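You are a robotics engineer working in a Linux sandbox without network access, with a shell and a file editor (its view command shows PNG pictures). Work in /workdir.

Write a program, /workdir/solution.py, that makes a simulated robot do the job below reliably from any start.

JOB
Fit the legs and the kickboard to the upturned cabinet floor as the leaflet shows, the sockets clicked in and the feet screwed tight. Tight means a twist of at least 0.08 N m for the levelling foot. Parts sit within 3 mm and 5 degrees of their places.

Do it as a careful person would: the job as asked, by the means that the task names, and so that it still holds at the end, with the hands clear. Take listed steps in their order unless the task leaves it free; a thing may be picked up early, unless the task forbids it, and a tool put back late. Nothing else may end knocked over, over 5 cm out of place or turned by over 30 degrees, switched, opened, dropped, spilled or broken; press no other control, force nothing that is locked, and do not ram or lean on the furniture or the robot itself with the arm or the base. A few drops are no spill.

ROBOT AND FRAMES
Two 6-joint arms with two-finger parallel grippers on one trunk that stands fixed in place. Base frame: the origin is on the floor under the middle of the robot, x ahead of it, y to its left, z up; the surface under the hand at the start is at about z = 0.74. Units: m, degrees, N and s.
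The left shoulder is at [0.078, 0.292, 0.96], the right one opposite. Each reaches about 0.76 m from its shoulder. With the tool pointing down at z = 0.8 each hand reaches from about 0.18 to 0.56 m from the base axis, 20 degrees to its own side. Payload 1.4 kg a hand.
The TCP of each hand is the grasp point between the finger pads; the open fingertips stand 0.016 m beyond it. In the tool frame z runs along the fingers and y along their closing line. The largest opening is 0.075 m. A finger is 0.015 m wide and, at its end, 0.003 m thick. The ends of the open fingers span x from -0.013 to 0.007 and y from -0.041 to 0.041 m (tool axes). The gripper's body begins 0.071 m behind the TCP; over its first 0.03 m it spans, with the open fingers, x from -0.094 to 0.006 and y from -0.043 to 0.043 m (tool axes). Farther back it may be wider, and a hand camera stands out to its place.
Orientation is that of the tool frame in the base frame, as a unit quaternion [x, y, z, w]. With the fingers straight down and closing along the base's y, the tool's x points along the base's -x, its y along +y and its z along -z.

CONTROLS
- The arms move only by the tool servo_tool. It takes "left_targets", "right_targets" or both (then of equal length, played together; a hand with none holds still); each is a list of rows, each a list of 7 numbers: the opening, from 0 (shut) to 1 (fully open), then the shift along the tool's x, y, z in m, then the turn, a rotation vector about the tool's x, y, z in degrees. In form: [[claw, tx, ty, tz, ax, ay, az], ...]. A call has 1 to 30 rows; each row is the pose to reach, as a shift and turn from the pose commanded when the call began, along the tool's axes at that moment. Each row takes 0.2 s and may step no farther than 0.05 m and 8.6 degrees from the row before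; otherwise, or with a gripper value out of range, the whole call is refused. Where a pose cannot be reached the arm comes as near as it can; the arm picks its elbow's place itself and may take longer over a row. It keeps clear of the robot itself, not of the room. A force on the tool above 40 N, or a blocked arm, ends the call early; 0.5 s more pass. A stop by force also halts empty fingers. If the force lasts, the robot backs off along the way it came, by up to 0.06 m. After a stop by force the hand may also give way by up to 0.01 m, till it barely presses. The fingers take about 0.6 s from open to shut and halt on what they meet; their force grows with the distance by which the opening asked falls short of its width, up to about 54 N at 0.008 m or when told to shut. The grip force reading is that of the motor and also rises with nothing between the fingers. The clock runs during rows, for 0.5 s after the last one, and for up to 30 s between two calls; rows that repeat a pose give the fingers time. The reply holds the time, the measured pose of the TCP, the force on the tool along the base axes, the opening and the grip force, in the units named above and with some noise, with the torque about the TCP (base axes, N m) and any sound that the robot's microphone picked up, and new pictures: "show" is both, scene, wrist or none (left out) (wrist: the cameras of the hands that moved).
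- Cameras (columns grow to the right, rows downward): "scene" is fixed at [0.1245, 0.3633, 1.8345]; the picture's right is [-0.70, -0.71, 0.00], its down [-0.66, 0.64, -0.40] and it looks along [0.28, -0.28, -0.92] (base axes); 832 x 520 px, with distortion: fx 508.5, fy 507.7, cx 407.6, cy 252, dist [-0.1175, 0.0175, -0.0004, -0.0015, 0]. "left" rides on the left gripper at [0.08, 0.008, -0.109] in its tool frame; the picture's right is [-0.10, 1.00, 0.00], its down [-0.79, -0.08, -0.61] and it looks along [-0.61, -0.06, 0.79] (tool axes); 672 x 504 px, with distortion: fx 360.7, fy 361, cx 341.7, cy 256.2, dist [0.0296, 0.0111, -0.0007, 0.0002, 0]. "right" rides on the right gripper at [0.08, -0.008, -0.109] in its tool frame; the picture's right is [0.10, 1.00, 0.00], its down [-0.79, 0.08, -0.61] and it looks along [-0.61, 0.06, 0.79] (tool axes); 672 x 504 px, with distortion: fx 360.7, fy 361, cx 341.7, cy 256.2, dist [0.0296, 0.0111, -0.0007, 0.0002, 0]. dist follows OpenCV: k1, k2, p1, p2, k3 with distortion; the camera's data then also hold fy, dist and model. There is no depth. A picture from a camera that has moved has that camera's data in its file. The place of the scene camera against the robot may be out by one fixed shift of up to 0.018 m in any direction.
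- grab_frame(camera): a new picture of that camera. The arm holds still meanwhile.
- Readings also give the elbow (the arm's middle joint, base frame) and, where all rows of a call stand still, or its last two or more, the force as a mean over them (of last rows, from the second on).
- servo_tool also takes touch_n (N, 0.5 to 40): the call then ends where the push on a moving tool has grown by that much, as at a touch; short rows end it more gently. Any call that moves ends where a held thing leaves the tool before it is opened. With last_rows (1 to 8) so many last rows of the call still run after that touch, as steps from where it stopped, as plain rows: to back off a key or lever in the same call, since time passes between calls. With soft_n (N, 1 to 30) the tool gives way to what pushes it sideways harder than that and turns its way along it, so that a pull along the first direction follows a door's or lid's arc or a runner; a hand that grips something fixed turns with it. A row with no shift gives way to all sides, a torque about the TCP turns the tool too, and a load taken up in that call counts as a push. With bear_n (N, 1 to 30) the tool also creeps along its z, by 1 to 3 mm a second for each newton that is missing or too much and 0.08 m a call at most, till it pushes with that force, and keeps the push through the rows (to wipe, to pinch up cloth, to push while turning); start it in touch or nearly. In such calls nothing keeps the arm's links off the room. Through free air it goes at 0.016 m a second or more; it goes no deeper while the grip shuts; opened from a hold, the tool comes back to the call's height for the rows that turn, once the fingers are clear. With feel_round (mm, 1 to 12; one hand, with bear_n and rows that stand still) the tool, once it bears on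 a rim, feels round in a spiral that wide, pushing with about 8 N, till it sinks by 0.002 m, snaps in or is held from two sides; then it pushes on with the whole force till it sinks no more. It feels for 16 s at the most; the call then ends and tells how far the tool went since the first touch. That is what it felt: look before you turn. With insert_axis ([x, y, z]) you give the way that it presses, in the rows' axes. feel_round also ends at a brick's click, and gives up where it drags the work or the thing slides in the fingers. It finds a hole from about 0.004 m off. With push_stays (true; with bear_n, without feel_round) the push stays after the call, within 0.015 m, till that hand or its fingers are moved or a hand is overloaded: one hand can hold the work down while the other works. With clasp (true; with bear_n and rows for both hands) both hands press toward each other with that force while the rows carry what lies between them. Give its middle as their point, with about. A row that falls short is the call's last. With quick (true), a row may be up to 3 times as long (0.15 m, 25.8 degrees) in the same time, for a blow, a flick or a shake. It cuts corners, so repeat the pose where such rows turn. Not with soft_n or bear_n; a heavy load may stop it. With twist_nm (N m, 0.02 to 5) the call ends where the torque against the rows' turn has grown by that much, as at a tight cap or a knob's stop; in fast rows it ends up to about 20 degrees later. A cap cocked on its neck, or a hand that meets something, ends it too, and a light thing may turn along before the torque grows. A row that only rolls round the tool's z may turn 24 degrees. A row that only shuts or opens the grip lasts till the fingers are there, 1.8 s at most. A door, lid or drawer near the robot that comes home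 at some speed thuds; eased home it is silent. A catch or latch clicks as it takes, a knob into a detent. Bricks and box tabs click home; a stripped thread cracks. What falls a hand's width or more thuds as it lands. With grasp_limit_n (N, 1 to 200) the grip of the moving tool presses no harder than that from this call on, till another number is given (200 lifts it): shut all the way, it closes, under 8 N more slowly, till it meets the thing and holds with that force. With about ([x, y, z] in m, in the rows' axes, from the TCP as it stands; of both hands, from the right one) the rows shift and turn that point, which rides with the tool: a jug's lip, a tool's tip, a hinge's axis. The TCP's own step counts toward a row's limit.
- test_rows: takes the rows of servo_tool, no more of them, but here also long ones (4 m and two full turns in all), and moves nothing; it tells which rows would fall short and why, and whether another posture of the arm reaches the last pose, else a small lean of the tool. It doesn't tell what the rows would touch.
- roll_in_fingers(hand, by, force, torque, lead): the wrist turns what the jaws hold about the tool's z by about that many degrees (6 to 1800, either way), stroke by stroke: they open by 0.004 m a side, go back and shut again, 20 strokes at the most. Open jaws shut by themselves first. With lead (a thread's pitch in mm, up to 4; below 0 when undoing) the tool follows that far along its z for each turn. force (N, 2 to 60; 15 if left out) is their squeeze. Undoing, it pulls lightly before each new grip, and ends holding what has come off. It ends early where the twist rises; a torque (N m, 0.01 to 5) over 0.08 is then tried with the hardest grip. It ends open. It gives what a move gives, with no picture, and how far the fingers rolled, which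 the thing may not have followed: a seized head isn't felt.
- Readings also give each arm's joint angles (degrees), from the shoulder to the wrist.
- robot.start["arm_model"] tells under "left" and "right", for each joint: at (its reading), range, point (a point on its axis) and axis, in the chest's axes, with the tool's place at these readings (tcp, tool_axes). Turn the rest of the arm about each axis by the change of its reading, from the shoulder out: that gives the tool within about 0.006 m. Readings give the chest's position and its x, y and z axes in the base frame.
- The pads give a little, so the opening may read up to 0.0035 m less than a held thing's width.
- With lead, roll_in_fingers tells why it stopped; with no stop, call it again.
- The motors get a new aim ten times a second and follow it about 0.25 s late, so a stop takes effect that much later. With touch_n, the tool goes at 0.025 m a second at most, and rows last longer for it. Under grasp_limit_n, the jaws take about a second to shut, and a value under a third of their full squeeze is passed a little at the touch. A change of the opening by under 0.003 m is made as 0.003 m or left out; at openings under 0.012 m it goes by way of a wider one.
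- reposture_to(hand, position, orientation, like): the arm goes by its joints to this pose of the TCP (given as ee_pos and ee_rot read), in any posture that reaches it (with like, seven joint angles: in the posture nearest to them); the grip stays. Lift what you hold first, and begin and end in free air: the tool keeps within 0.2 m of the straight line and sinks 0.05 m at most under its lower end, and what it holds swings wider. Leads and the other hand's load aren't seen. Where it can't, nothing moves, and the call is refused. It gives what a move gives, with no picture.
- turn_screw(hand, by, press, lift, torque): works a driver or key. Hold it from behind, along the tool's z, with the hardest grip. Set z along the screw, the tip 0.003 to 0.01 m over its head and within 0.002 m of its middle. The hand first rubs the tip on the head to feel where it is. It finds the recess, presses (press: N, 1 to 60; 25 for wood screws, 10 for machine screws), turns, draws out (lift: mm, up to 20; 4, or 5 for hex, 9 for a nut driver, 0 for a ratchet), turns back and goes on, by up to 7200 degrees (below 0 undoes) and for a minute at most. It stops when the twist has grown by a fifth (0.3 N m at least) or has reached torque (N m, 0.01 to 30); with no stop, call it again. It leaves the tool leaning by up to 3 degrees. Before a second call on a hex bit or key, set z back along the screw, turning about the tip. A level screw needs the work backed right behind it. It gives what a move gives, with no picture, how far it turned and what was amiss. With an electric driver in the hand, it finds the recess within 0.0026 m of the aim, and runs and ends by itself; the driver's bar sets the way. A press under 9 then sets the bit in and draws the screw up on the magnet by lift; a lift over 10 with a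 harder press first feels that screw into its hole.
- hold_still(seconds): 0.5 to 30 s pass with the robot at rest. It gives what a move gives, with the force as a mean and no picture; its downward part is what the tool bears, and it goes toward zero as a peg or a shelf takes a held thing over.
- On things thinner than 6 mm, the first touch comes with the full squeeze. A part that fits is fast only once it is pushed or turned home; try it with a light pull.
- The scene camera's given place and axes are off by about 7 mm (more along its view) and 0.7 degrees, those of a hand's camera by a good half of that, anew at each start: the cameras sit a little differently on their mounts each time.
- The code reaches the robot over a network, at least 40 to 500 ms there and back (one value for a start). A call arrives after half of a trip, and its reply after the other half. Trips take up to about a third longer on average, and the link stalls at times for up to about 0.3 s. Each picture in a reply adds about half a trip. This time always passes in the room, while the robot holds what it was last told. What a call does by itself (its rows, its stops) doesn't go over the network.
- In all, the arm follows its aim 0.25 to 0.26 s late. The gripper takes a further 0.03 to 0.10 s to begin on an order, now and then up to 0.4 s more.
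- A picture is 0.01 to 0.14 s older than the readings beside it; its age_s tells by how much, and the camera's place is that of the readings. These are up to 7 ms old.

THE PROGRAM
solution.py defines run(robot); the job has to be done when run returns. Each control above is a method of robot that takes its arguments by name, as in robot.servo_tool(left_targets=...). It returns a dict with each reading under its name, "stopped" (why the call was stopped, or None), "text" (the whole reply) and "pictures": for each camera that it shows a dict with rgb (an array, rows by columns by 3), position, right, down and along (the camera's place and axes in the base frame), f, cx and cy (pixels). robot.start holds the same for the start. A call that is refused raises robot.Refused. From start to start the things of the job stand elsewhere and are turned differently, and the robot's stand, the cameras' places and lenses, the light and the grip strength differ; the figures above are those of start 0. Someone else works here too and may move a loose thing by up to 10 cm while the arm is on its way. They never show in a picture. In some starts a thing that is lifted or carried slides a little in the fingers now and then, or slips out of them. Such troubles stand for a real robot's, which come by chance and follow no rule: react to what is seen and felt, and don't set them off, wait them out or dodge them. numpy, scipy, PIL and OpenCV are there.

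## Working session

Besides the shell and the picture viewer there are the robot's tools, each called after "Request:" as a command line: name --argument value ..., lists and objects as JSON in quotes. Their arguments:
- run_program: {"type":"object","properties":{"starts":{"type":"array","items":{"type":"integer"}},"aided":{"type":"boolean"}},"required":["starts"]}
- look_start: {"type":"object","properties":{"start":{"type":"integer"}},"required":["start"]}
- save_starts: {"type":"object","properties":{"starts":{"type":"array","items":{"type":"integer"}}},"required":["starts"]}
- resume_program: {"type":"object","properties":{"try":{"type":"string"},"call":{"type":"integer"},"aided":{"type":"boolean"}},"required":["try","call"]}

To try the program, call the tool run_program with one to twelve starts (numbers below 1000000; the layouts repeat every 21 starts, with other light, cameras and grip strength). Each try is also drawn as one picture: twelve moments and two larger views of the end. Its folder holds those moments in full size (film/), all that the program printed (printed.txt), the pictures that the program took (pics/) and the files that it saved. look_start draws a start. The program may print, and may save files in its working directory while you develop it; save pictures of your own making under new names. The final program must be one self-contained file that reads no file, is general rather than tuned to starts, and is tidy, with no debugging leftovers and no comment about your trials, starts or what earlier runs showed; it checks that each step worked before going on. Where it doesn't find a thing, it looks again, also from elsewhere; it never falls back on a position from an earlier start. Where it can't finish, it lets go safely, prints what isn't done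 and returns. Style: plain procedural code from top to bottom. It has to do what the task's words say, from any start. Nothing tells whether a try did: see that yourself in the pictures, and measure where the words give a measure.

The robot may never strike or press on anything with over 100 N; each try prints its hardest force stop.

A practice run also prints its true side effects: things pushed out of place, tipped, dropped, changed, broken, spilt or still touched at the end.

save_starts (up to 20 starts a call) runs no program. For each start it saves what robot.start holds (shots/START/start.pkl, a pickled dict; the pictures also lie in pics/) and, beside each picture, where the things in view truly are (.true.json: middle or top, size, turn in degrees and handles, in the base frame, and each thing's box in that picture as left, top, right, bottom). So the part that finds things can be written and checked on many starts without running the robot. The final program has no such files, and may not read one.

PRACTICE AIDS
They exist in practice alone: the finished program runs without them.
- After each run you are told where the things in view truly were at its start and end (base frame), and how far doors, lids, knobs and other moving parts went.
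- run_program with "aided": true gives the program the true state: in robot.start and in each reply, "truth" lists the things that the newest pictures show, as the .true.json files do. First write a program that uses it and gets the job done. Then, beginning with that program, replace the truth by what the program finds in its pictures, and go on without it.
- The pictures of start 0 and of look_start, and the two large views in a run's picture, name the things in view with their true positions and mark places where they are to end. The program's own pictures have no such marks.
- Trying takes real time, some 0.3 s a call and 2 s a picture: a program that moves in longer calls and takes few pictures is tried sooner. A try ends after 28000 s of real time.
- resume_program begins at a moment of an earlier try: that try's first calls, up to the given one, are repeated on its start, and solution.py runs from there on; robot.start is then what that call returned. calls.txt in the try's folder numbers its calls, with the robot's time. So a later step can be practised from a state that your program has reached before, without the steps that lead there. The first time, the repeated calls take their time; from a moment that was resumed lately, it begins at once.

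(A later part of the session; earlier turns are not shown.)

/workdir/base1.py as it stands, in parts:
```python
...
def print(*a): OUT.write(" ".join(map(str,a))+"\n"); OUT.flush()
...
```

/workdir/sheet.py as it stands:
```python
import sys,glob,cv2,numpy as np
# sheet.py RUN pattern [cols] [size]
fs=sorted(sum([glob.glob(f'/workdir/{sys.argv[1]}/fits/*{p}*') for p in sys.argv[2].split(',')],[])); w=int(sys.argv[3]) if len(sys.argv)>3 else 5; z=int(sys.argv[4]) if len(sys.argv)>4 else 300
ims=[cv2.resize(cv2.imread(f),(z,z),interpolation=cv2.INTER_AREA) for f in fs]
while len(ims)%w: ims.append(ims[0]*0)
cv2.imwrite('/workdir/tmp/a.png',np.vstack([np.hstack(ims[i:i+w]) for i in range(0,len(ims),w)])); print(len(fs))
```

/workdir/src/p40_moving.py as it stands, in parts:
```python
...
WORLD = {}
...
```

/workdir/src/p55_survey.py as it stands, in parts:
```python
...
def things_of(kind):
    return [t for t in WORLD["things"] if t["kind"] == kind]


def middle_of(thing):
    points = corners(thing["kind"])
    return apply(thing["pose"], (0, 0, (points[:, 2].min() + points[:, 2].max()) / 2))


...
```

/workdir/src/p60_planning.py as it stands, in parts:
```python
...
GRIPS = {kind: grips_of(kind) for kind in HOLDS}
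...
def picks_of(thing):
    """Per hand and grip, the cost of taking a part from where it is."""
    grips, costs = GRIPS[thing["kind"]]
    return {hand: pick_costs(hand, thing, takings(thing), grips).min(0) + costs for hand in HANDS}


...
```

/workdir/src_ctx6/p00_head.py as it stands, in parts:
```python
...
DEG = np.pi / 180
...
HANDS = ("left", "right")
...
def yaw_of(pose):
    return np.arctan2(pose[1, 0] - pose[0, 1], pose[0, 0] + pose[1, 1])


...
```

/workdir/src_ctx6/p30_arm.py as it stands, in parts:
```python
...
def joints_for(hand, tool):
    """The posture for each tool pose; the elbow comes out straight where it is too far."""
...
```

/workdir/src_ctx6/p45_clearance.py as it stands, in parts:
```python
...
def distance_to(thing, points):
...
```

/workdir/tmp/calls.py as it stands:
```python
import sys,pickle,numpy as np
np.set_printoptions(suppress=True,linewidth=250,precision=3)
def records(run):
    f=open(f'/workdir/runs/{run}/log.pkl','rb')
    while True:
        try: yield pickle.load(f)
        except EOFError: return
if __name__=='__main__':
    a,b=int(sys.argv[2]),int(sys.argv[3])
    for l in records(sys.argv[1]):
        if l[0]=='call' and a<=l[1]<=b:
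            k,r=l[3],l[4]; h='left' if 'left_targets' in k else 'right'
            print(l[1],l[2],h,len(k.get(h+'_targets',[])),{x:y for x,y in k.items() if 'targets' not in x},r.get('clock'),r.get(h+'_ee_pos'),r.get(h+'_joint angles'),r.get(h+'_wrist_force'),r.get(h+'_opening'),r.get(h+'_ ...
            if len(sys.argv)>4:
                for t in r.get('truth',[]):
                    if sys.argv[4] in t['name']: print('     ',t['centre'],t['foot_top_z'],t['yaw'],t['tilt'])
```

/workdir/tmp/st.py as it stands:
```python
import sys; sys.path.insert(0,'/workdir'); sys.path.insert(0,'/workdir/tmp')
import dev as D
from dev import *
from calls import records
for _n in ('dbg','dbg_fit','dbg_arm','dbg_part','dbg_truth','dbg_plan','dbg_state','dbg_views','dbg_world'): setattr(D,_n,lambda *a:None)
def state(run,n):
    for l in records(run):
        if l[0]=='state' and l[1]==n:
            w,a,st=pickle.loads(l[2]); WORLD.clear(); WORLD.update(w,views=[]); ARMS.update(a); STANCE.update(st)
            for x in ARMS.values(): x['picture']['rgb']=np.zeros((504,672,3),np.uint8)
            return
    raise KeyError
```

```bash
cd /workdir/tmp && export OMP_NUM_THREADS=1 OPENBLAS_NUM_THREADS=1; python3 calls.py 031_start9 929 934 foot | grep -E "^9|0\.2[0-9]*, 0\.0" | grep -v 0.858; cat > t3.py <<'E'
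from st import *
state('031_start12',1053)
f=[t for t in things_of('foot') if 'seat' not in t][0]; print(f['pose'])
lf=things_of('leaflet')[0]; print(lf['pose'][:3,3],yaw_of(lf['pose'])/DEG, distance_to(lf,middle_of(f)))
def show():
    p=picks_of(f)
    for h in HANDS:
        k=np.argsort(p[h])[:3]; T=f['pose']@GRIPS['foot'][0][k]; print(h,np.isfinite(p[h]).sum(),p[h][k],(joints_for(h,T)/DEG).round(),(np.arccos(-T[:,2,2])/DEG).round())
show()
allt=WORLD['things']
for k in ('leaflet','board'):
    WORLD['things']=[t for t in allt if t['kind']!=k]; print('without',k); show()
E
python3 t3.py; python3 calls.py 031_start12 1053 1053 foot
```

```text
929 servo_tool left 10 {'show': 'wrist'} 2749.0 [0.2261, 0.0478, 0.8511] [63.0, 10.7, 0.0, 123.0, 40.8, 115.6, 76.4] [0.2, 0.3, 2.4] 0.075 0.1
      [0.244, 0.06, 0.772] [0.74, 0.804] -151.0 0
930 servo_tool left 5 {} 2751.2 [0.2265, 0.0498, 0.823] [62.7, 14.0, 0.0, 126.5, 34.1, 115.7, 76.4] [-0.6, -1.0, 3.0] 0.075 0.0
      [0.244, 0.06, 0.772] [0.74, 0.804] -151.0 0
931 servo_tool left 3 {} 2752.8 [0.2351, 0.0473, 0.8173] [60.7, 15.1, 0.0, 126.6, 31.3, 114.2, 74.8] [-1.5, 0.6, 2.6] 0.075 0.0
      [0.244, 0.06, 0.772] [0.74, 0.804] -151.0 0
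932 servo_tool left 7 {'show': 'wrist'} 2754.6 [0.236, 0.0473, 0.8123] [61.1, 15.8, 0.0, 127.2, 29.7, 115.1, 74.5] [0.1, 0.5, 3.5] 0.075 0.0
      [0.244, 0.06, 0.772] [0.74, 0.804] -151.0 0
933 reposture_to right 0 {'hand': 'left', 'position': [0.23878496199279825, 0.04361379447908999, 0.8106489497146874], 'orientation': [-0.12969279511818904, 0.9650830614790306, 0.01821479381088062, 0.22685388387047797]} 2755.9 [0.2601, -0.4567, 1.2884] [-37.2, -25.6, 0.0, 72.2, 62.9, 91.6, 1.2] [0.0, 0.0, 1.3] 0.073 0.0
      [0.244, 0.06, 0.772] [0.74, 0.804] -151.0 0
934 servo_tool left 10 {} 2759.9 [0.28, 0.0278, 1.0663] [62.7, 4.4, 0.0, 84.2, 71.4, 127.5, 62.3] [0.0, 2.0, -2.9] 0.075 0.1
[[ 0.814 -0.147  0.561  0.614]
 [ 0.578  0.296 -0.761 -0.108]
 [-0.054  0.944  0.326  0.752]
 [ 0.     0.     0.     1.   ]]
[ 0.785 -0.205  0.74 ] 88.0 0.058297306
left 0 [inf inf inf] [[  26.  118.   14.  -89.   22.  -56.]
 [  25.  118.   14.  -99.   17.  -46.]
 [  25.  117.   14. -115.   14.  -30.]] [106. 105. 103.]
right 0 [inf inf inf] [[ 30. 111.  14. 168. 138. -61.]
 [ 29. 111.  14. 166. 134. -63.]
 [ 28. 110.  14. 164. 130. -65.]] [106. 105. 103.]
without leaflet
left 0 [inf inf inf] [[  26.  118.   14.  -89.   22.  -56.]
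 [  25.  118.   14.  -99.   17.  -46.]
 [  25.  117.   14. -115.   14.  -30.]] [106. 105. 103.]
right 0 [inf inf inf] [[ 30. 111.  14. 168. 138. -61.]
 [ 29. 111.  14. 166. 134. -63.]
 [ 28. 110.  14. 164. 130. -65.]] [106. 105. 103.]
without board
left 0 [inf inf inf] [[  26.  118.   14.  -89.   22.  -56.]
 [  25.  118.   14.  -99.   17.  -46.]
 [  25.  117.   14. -115.   14.  -30.]] [106. 105. 103.]
right 0 [inf inf inf] [[ 30. 111.  14. 168. 138. -61.]
 [ 29. 111.  14. 166. 134. -63.]
 [ 28. 110.  14. 164. 130. -65.]] [106. 105. 103.]
1053 servo_tool left 9 {'show': 'wrist'} 2917.9 [0.2296, 0.1723, 0.9971] [48.1, -20.4, 0.0, 118.0, 65.9, 111.1, 26.6] [0.7, 0.7, -3.0] 0.0746 0.0
      [0.427, -0.084, 0.858] [0.826, 0.89] 54.0 0
      [0.432, 0.146, 0.858] [0.826, 0.89] 55.0 0
      [0.649, -0.127, 0.76] [0.723, 0.797] -63.0 71
      [0.3, -0.081, 0.858] [0.826, 0.89] 86.0 0
```

```bash
cd /workdir && grep -h " landed" runs/031_start*/out.txt | awk '{print $1,$6,$7,$8,$9,$10,$11}' | paste - - - - | column -t | head -20; python3 sheet.py runs/031_start2 0185_,0267_,0302_,0342_,0731_ 5; cp tmp/a.png tmp/b.png; python3 sheet.py runs/031_start9 0284_,0287_,0784_,0818_,0929_ 5; python3 -c "
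import cv2,numpy as np
cv2.imwrite('/workdir/tmp/a.png',np.vstack([cv2.imread('/workdir/tmp/b.png'),cv2.imread('/workdir/tmp/a.png')]))"
```

```text
5
5bash: column: command not found
```

View /workdir/tmp/a.png

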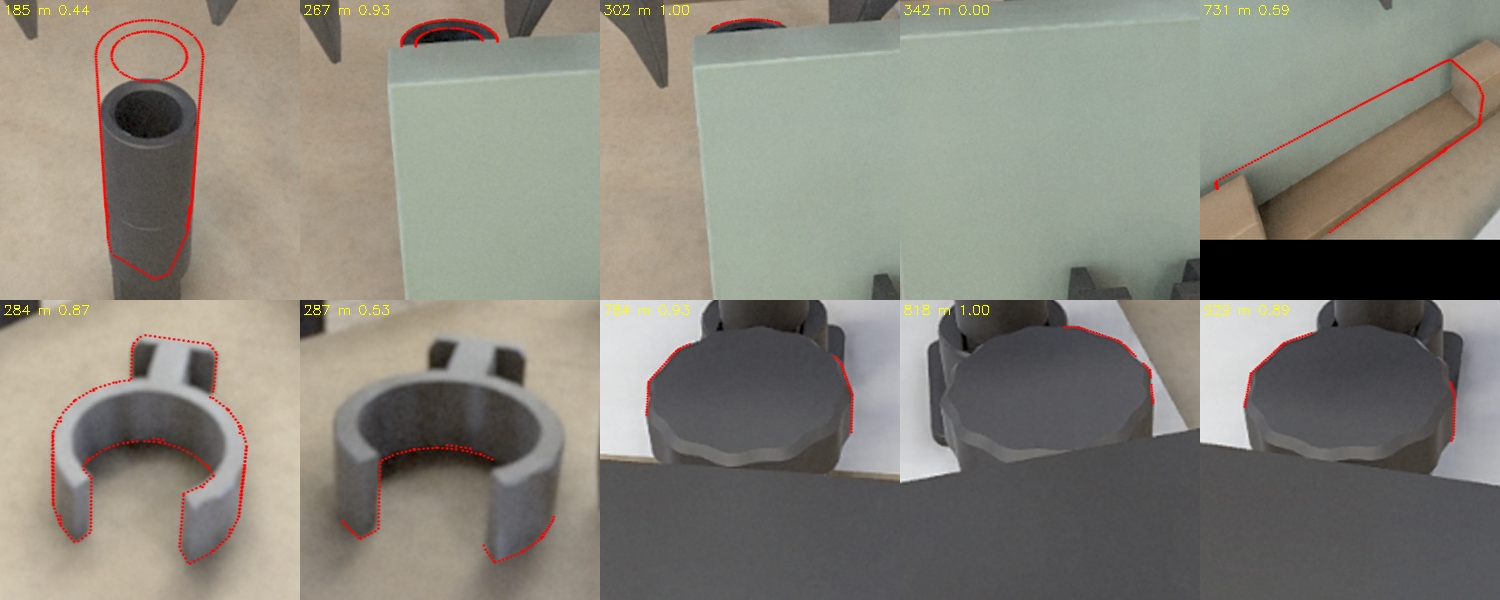

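```bash
cd /workdir; wc -l src/*.py
```

```text
   109 src/p00_head.py
   139 src/p10_shapes.py
   209 src/p20_vision.py
   102 src/p30_arm.py
   208 src/p40_moving.py
   228 src/p45_clearance.py
   236 src/p50_calibration.py
   294 src/p55_survey.py
   240 src/p60_planning.py
   197 src/p65_handling.py
   236 src/p70_fitting.py
   114 src/p80_board.py
   108 src/p90_run.py
  2420 total
```

```bash
cd /workdir; cat src/p00_head.py src/p10_shapes.py src/p20_vision.py
```

```text
"""Fit sockets, legs, clips, feet and kickboard to the upturned cabinet floor.

The hand cameras measure everything against edge models of the parts. The floor's holes and
edges also calibrate the arms, whose readings are some millimetres and degrees off.
"""
from itertools import combinations, permutations, product

import cv2
import numpy as np
from scipy import ndimage
from scipy.optimize import least_squares, linear_sum_assignment
from scipy.spatial import ConvexHull
from scipy.spatial.distance import cdist
from scipy.spatial.transform import Rotation

MM = 0.001
DEG = np.pi / 180
TABLE = 0.74
HANDS = ("left", "right")
SIDE = {"left": 1.0, "right": -1.0}
UP = np.array([0.0, 0.0, 1.0])


# ---------------------------------------------------------------- frames

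def rot_about(axis, angle):
    """Turns about a base axis, one for each angle."""
    turn = np.zeros(np.shape(angle) + (3, 3))
    a, b = (axis + 1) % 3, (axis + 2) % 3
    turn[..., axis, axis] = 1
    turn[..., a, a] = turn[..., b, b] = np.cos(angle)
    turn[..., b, a] = np.sin(angle)
    turn[..., a, b] = -turn[..., b, a]
    return turn


def rot_x(angle):
    return rot_about(0, angle)


def rot_y(angle):
    return rot_about(1, angle)


def rot_z(angle):
    return rot_about(2, angle)


def frame(turn=np.eye(3), place=(0, 0, 0)):
    pose = np.zeros(np.broadcast_shapes(turn.shape[:-2], np.shape(place)[:-1]) + (4, 4))
    pose[..., :3, :3], pose[..., :3, 3], pose[..., 3, 3] = turn, place, 1
    return pose


def inverse(pose):
    back = np.swapaxes(pose[..., :3, :3], -1, -2)
    return frame(back, -(back @ pose[..., :3, 3:])[..., 0])


def apply(pose, points):
    """Points carried by one pose, or the same points by each of many poses."""
    points = np.asarray(points, float)
    place = pose[..., None, :3, 3] if points.ndim > 1 else pose[..., :3, 3]
    return points @ np.swapaxes(pose[..., :3, :3], -1, -2) + place


def shifted(pose, by):
    return frame(pose[..., :3, :3], pose[..., :3, 3] + by)


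def turn_of(vector):
    return cv2.Rodrigues(np.asarray(vector, float))[0]


def vector_of(turn):
    return Rotation.from_matrix(turn).as_rotvec()


def moved(pose, step):
    """The pose shifted and turned about its own origin, along the base axes."""
    return frame(turn_of(step[3:]) @ pose[:3, :3], pose[:3, 3] + step[:3])


def step_between(old, new):
    turn = new[..., :3, :3] @ np.swapaxes(old[..., :3, :3], -1, -2)
    return np.concatenate([new[..., :3, 3] - old[..., :3, 3], vector_of(turn)], -1)


def yaw_of(pose):
    return np.arctan2(pose[1, 0] - pose[0, 1], pose[0, 0] + pose[1, 1])


def tilt_of(pose):
    return np.arccos(np.clip(pose[2, 2], -1, 1))


def wrap(angle, period=2 * np.pi):
    return (angle + period / 2) % period - period / 2


def unit(vector):
    return vector / (np.linalg.norm(vector, axis=-1, keepdims=True) + 1e-12)


def spread(millimetres, degrees):
    """Standard deviations of a pose step."""
    return np.r_[np.ones(3) * millimetres * MM, np.ones(3) * degrees * DEG]


# ---------------------------------------------------------------- shapes (in mm, z up from the base)

TOP, BLACK, GREY, WHITE, GREEN, WOOD, VOID, HOLE, HAND, RIM = range(10)


def solid(points, material, traced=True, sparse=1.0):
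    """A convex piece with its faces and edges."""
    points = np.asarray(points, float) * MM
    hull = ConvexHull(points)
    edges, between = [], []
    for face, (corners, neighbours) in enumerate(zip(hull.simplices, hull.neighbors)):
        for k, other in enumerate(neighbours):
            if face < other and hull.equations[face, :3] @ hull.equations[other, :3] < 1 - 1e-9:
                edges.append(points[np.delete(corners, k)])
                between.append((face, other))
    middle = points.mean(0)
    return {"points": points[hull.vertices], "faces": hull.equations, "edges": np.array(edges),
            "between": np.array(between), "planes": np.unique(hull.equations.round(8), axis=0),
            "middle": middle, "radius": np.linalg.norm(points - middle, axis=1).max(),
            "material": material, "traced": traced, "sparse": sparse}


def circle(radius, sides=32, x=0.0, y=0.0):
    angles = np.arange(sides) * 2 * np.pi / sides
    return np.c_[x + radius * np.cos(angles), y + radius * np.sin(angles)]


def rounded(half, radius, steps):
    """A square with rounded corners; with two steps they are cut off."""
    angles = np.linspace(0, np.pi / 2, steps)
    corner = half - radius + radius * np.c_[np.cos(angles), np.sin(angles)]
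    return np.vstack([corner * (sx, sy) for sx in (-1, 1) for sy in (-1, 1)])


def layers(*pairs):
    return np.vstack([np.c_[shape, np.full(len(shape), z)] for shape, z in pairs])


def prism(shape, low, high):
    return layers((shape, low), (shape, high))


def box(xs, ys, zs):
    return [(x, y, z) for x in xs for y in ys for z in zs]


def socket_shape(peg=4.7, low=10.0, plate=5.7, corner=7.0, boss=23.0, bevel=1.0, tip=1.0):
    pieces = [solid(layers((rounded(29 - bevel, corner - bevel, 5), low),
                           (rounded(29, corner, 5), low + bevel),
                           (rounded(29, corner, 5), low + plate - bevel),
                           (rounded(29 - bevel, corner - bevel, 5), low + plate)), BLACK),
              solid(layers((circle(boss), low + plate - 1), (circle(boss), 38 - bevel),
                           (circle(boss - bevel), 38)), BLACK)]
    for x, y in PEGS:
        pieces.append(solid(layers((circle(peg - tip, 12, x, y), 0), (circle(peg, 12, x, y), 1.5),
                                   (circle(peg, 12, x, y), low + 1)), BLACK))
    return pieces


def leg_shape(half=13.0, cut=4.0, spigot=22.0, bore=11.3, sunk=1.3, bevel=0.4, tip=0.5, wide=16.0):
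    return [solid(layers((rounded(half - tip, cut, 2), 0), (rounded(half, cut, 2), tip),
                         (rounded(half, cut, 2), spigot + 1)), BLACK),
            solid(layers((circle(wide), spigot), (circle(wide), 95 - bevel),
                         (circle(wide - bevel), 95)), BLACK),
            solid(prism(circle(bore), 94.95 - sunk, 95 - sunk), VOID)]


def foot_shape(stem=10.5, neck=30.0, collar=16.8, knob=48.3, rim=27.1, bevel=2.0, under=1.0, tip=3.5):
    return [solid(layers((circle(stem - tip, 24), 0), (circle(stem, 24), tip),
                         (circle(stem, 24), neck + 1)), BLACK),
            solid(prism(circle(collar), neck, knob + 1), BLACK),
            solid(layers((circle(rim - under, 12), knob), (circle(rim, 12), knob + under),
                         (circle(rim, 12), 64 - bevel), (circle(rim - bevel, 12), 64)), BLACK)]


def clip_shape(inner=16.7, outer=21.0, gap=34.7, neck=3.8, head=10.7, back=35.1, end=38.1, cut=2.2,
               drop=2.6, tall=15.3):
    angles = (np.linspace(gap, 360 - gap, 19) - 90) * DEG
    ways = np.c_[np.cos(angles), np.sin(angles)]
    pieces = [solid(prism(np.vstack([ways[i:i + 2] * inner, ways[i:i + 2] * outer]), 0, tall), GREY)
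              for i in range(18)]
    return pieces + [solid(box((-neck, neck), (inner + 1, back + 1), (0, tall)), GREY),
                     solid(box((-head, head), (back, end), (2.4, tall - drop))
                           + box((2.4 - head, head - 2.4), (back, end), [0])
                           + box((cut - head, head - cut), (back, end), [tall]), GREY)]


def floor_shape():
    return [solid(box((-170, 170), (-120, 120), (-0.05, 0)), WHITE, sparse=2.0),
            solid(box((-169.9, 169.9), (-119.9, 119.9), (-16, -0.05)), RIM, traced=False),
            solid(prism(np.array([(-11.5, 72), (11.5, 72), (0, 89.5)]), 0, 0.05), HOLE)]


def board_shape(inner=5.3, outer=15.45, wall=3.6, lip=2.9, low=22.0, high=53.9, thick=8.1, proud=16.6,
                cut=2.4, rise=4.0):
    pieces = [solid(box((-170, 170), (-thick, thick), (0, 115)), GREEN, sparse=2.0)]
    for x, side in product((-115, 115), (-1, 1)):
        far, faces = x + side * outer, (-proud, lip - proud)
        pieces += [solid(box((far - side * wall, far), (lip - proud, -thick), (low, high)), BLACK),
                   solid(box((x + side * inner, far), faces, (low + rise, high))
                         + box((x + side * (inner + cut), far), faces, [low]), BLACK)]
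    return pieces


def stand_shape(near=45.0, far=68.0, slot=10.0, wide=29.0, high=30.0, base=6.0):
    return [solid(box((-far, far), (-wide, wide), (0, base)), WOOD)] + [
        solid(box((a * near, a * far), (b * slot, b * wide), (base, high)), WOOD)
        for a, b in product((-1, 1), (-1, 1))]


def finger_shape(side):
    sections = [[(x, side * y, z) for x in (6.5, far) for y in (0, thick)]
                for z, far, thick in ((16, -4, 2), (0, -18, 5), (-28, -42, 15), (-44, -56, 20),
                                      (-58, -70, 23), (-72, -94, 23))]
    return [solid(a + b, HAND, traced=False) for a, b in zip(sections, sections[1:])]


PEGS = [(x, y) for x in (-20, 20) for y in (-20, 20)]
SHAPES = {
    "socket": socket_shape(), "leg": leg_shape(), "foot": foot_shape(), "clip": clip_shape(),
    "floor": floor_shape(), "board": board_shape(), "stand": stand_shape(),
    "block": [solid(box((-78, 78), (-78, 78), (0, 41)), WOOD)] + [
        solid(prism(circle(11.5, 16, 2 * x, 2 * y), 41, 41.05), HOLE) for x, y in PEGS],
    "leaflet": [solid(box((-210, 210), (-97, 97), [0]) + box((-210, 210), [0], [265]), WHITE)],
    "trunk": [solid(box((-100, 180), (-450, 450), (745, 850)), HAND, traced=False)],
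    "holes": [solid(prism(circle(4.7, 16, x, y), 0, 0.05), HOLE, sparse=0.7) for x, y in PEGS],
    "finger+": finger_shape(1), "finger-": finger_shape(-1),
    "palm": [solid(box((-94, 7), (-60, 60), (-100, -62)), HAND, traced=False)],
    "link": [solid(layers((circle(30, 6), -42), (circle(54, 8), 0), (circle(30, 6), 42)), HAND,
                   traced=False)],
}


def hand_things(tool, opening):
    return [{"kind": "finger+", "pose": tool @ frame(place=(0, opening / 2, 0))},
            {"kind": "finger-", "pose": tool @ frame(place=(0, -opening / 2, 0))},
            {"kind": "palm", "pose": tool}]


# ---------------------------------------------------------------- edge fitting

# Nominal colours, as parts of the floor's white; a pair of them gives the channel of an edge.
COLOURS = np.array([[0.78, 0.67, 0.48], [0.18, 0.18, 0.19], [0.5, 0.52, 0.55], [1.0, 1.0, 1.0],
                    [0.52, 0.64, 0.54], [0.85, 0.62, 0.42], [0.03, 0.03, 0.03], [0.3, 0.26, 0.2],
                    [0.2, 0.2, 0.2], [0.6, 0.5, 0.35]])


def edge_channels():
    """Per pair (inside, outside) the mix of colours that rises outward, or zeros."""
    table = np.zeros((len(COLOURS), len(COLOURS), 3))
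    for a, b in ((BLACK, TOP), (BLACK, WHITE), (BLACK, GREEN), (BLACK, WOOD), (BLACK, GREY),
                 (BLACK, RIM), (GREY, WHITE), (GREEN, WHITE), (VOID, BLACK), (HOLE, WHITE),
                 (HOLE, WOOD), (TOP, WHITE), (RIM, WHITE), (WOOD, WHITE), (HAND, WHITE),
                 (HAND, TOP), (HAND, GREEN), (HAND, WOOD), (HAND, RIM)):
        table[a, b] = unit(COLOURS[b] - COLOURS[a])
    for a in (GREY, GREEN):
        for b in (TOP, WOOD, RIM):
            table[a, b] = (1.6, 0.0, -1.5) if a == GREY else (2.0, -1.7, 0.0)
    table[GREY, GREEN] = (-1.0, 2.0, -1.0)
    return table - table.transpose(1, 0, 2)


CHANNELS = edge_channels()


def make_view(picture, pose, white):
    return {"rgb": picture["rgb"].astype(np.float32) / np.float32(white), "pose": pose,
            "f": np.array([picture["f"], picture.get("fy", picture["f"])]),
            "centre": np.array([picture["cx"], picture["cy"]]),
            "dist": np.array(picture.get("dist", np.zeros(5)), float), "own": []}


def to_pixels(view, xy):
    k1, k2, p1, p2, k3 = view["dist"]
    x, y = xy[..., 0], xy[..., 1]
    r = np.minimum(x * x + y * y, 2.0)
    gain = 1 + r * (k1 + r * (k2 + r * k3))
    bent = np.stack([x * gain + 2 * p1 * x * y + p2 * (r + 2 * x * x),
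                     y * gain + 2 * p2 * x * y + p1 * (r + 2 * y * y)], -1)
    return bent * view["f"] + view["centre"]


def project(view, points):
    local = apply(inverse(view["pose"]), points)
    return to_pixels(view, local[..., :2] / np.maximum(local[..., 2:], 1e-3))


def to_rays(view, pixels):
    lens = np.array([[view["f"][0], 0, view["centre"][0]], [0, view["f"][1], view["centre"][1]],
                     [0, 0, 1]])
    xy = cv2.undistortPoints(np.array(pixels, float).reshape(-1, 1, 2), lens, view["dist"])[:, 0]
    return np.c_[xy, np.ones(len(xy))] @ view["pose"][:3, :3].T


def on_level(view, pixels, height):
    rays = to_rays(view, pixels)
    eye = view["pose"][:3, 3]
    return eye + rays * (height - eye[2]) / np.minimum(rays[:, 2:], -1e-3)


def inside_picture(view, pixels, margin):
    rows, columns = view["rgb"].shape[:2]
    return ((pixels > margin) & (pixels < np.array([columns, rows]) - 1 - margin)).all(-1)


def cast(view, things, xy):
    """Material, depth and index of the thing that each ray meets first."""
    rays = np.c_[xy, np.ones(len(xy))]
    depth = np.full(len(rays), np.inf)
    material = np.full(len(rays), TOP)
    owner = np.full(len(rays), -1)
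    ways = unit(rays)
    for index, thing in enumerate(things):
        pose = inverse(view["pose"]) @ thing["pose"]
        for piece in SHAPES[thing["kind"]]:
            middle = apply(pose, piece["middle"])
            along = ways @ middle
            near = np.nonzero((middle @ middle - along ** 2 < piece["radius"] ** 2)
                              & (along > -piece["radius"]))[0]
            if not len(near):
                continue
            normals = piece["planes"][:, :3] @ pose[:3, :3].T
            slope = rays[near] @ normals.T
            slope[np.abs(slope) < 1e-12] = 1e-12
            reach = (normals @ pose[:3, 3] - piece["planes"][:, 3]) / slope
            enter = np.where(slope < 0, reach, -np.inf).max(1)
            leave = np.where(slope > 0, reach, np.inf).min(1)
            enter -= 0.004 * (piece["material"] == VOID) * (enter < leave)
            hit = (enter < leave) & (enter > 0) & (enter < depth[near])
            depth[near[hit]], material[near[hit]] = enter[hit], piece["material"]
            owner[near[hit]] = index
    return material, depth, owner


def outline(view, things, spacing):
    """Points on the outlines of the things' pieces (camera frame), and outward normals."""
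    points, normals = [np.zeros((0, 3))], [np.zeros((0, 2))]
    for thing in things:
        pose = inverse(view["pose"]) @ thing["pose"]
        eye = inverse(pose)[:3, 3]
        for piece in SHAPES[thing["kind"]]:
            if not piece["traced"]:
                continue
            facing = piece["faces"][:, :3] @ eye + piece["faces"][:, 3] > 0
            rim = facing[piece["between"][:, 0]] != facing[piece["between"][:, 1]]
            ends = apply(pose, piece["edges"][rim])
            ends = ends[ends[:, :, 2].max(1) > 0.03]
            if not len(ends):
                continue
            length = np.linalg.norm(ends[:, 1] - ends[:, 0], axis=1)
            total = np.r_[0, np.cumsum(length)]
            middle = apply(pose, piece["middle"])
            gap = spacing * np.linalg.norm(middle) / view["f"][0] * piece["sparse"]
            marks = np.arange(gap / 2, total[-1], gap)
            which = np.searchsorted(total, marks) - 1
            way = ends[which, 1] - ends[which, 0]
            spot = ends[which, 0] + way * ((marks - total[which]) / length[which])[:, None]
            plane = np.cross(spot, way)
            plane *= -np.sign(plane @ middle)[:, None]
            ahead = spot[:, 2] > 0.03
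            points.append(spot[ahead])
            normals.append(unit(plane[ahead, :2]))
    return np.vstack(points), np.vstack(normals)


def visible_edges(view, things, others, reach, spacing=3.0):
    """Outline points that show a colour step: base frame place, normal and channel of each."""
    points, normals = outline(view, things, spacing)
    xy = points[:, :2] / points[:, 2:]
    keep = (np.abs(xy) < 1.3).all(1) & inside_picture(view, to_pixels(view, xy), reach + 3)
    points, normals, xy = points[keep], normals[keep], xy[keep]
    scene = things + others + view["own"]
    offsets = np.array([-1.0, 1.5, 3.0, -3.0 - reach, 3.0 + reach]) / view["f"][0]
    probes = (xy[None] + offsets[:, None, None] * normals[None]).reshape(-1, 2)
    material, depth, owner = (a.reshape(5, -1) for a in cast(view, scene, probes))
    channel = CHANNELS[material[0], material[1]]
    keep = (owner[0] >= 0) & (owner[0] < len(things)) & channel.any(1)
    keep &= (material[1] == material[2]) & (depth[0] > points[:, 2] - 0.02)
    keep &= (depth[1] > points[:, 2] - 0.004) | (owner[1] == owner[0])
    keep &= ~((material == HAND) & (material[0] != HAND)).any(0)
    return apply(view["pose"], points[keep]), normals[keep], channel[keep]


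def find_steps(view, points, normals, channel, reach):
    """How far along its normal each edge lies in the picture (pixels), and its strength."""
    ticks = np.arange(-reach - 3, reach + 3.01, 0.5)
    across = normals[:, ::-1] * (1, -1)
    line = project(view, points)[:, None] + ticks[None, :, None] * normals[:, None]
    profile = 0
    for side in (-1.0, 0.0, 1.0):
        spots = (line + side * across[:, None]).astype(np.float32)
        profile = profile + cv2.remap(view["rgb"], spots[..., 0], spots[..., 1], cv2.INTER_LINEAR,
                                      borderMode=cv2.BORDER_REPLICATE) / 3
    slope = ndimage.gaussian_filter1d((profile * channel[:, None]).sum(2), 1.6, order=1) * 2
    peak = (slope[:, 6:-6] >= slope[:, 5:-7]) & (slope[:, 6:-6] > slope[:, 7:-5])
    score = slope[:, 6:-6] * peak * np.exp(-0.5 * (ticks[6:-6] / reach) ** 2)
    best = score.argmax(1) + 6
    rows = np.arange(len(best))
    before, at, after = slope[rows, best - 1], slope[rows, best], slope[rows, best + 1]
    fine = np.clip((after - before) / np.maximum(2 * (2 * at - before - after), 1e-9), -1, 1)
    return ticks[best] + 0.5 * fine, np.where(score.max(1) > 0, at, 0.0)


def edge_rows(view, points, normals, origin):
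    """Pixels along each normal per shift and turn of the points about the origin."""
    local = apply(inverse(view["pose"]), points)
    xy = local[:, :2] / local[:, 2:]
    pull = np.c_[normals, -(normals * xy).sum(1)] * view["f"][0] / local[:, 2:]
    pull = pull @ view["pose"][:3, :3].T
    return np.c_[pull, np.cross(points - origin, pull)]


def fit_edges(views, things, others, slack, reaches=(10, 5, 3, 2), centre=None, spacing=3.0):
    """Move the things as one until their outlines lie on the pictures' edges.

    slack gives the deviations allowed from centre (left out: the first thing's pose). The result
    holds the first thing's pose, the information on it, and the share of edges that agree.
    """
    pose = things[0]["pose"]
    centre = pose if centre is None else centre
    prior = np.diag(1 / np.asarray(slack) ** 2)
    result = {"pose": pose, "info": np.zeros((6, 6)), "share": 0.0, "count": 0}
    for reach in reaches:
        change = pose @ inverse(things[0]["pose"])
        placed = [{"kind": t["kind"], "pose": change @ t["pose"]} for t in things]
        terms = []
        for view in views:
            points, normals, channel = visible_edges(view, placed, others, reach, spacing)
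            if len(points):
                miss, strength = find_steps(view, points, normals, channel, reach)
                terms.append(np.c_[edge_rows(view, points, normals, pose[:3, 3]), miss,
                                   np.clip(strength / 0.012 - 0.3, 0, 1)])
        if sum(map(len, terms)) < 8:
            return dict(result, share=0.0, count=0)
        terms = np.vstack(terms)
        rows, miss, clear = terms[:, :6], terms[:, 6], terms[:, 7]
        back, step = step_between(pose, centre), np.zeros(6)
        for width in np.geomspace(reach, max(0.12 * reach, 0.35), 6):
            weight = clear / (1 + ((miss - rows @ step) / width) ** 2) ** 2
            info = (rows.T * weight) @ rows / max(0.7, 0.15 * reach) ** 2
            pull = rows.T @ (weight * miss) / max(0.7, 0.15 * reach) ** 2
            step = np.linalg.solve(info + prior, pull + prior @ back)
        pose = moved(pose, step)
        agree = (np.abs(miss - rows @ step) < 0.9) & (clear > 0.3)
        result = {"pose": pose, "info": info, "share": agree.mean(), "count": int(agree.sum())}
    return result
```

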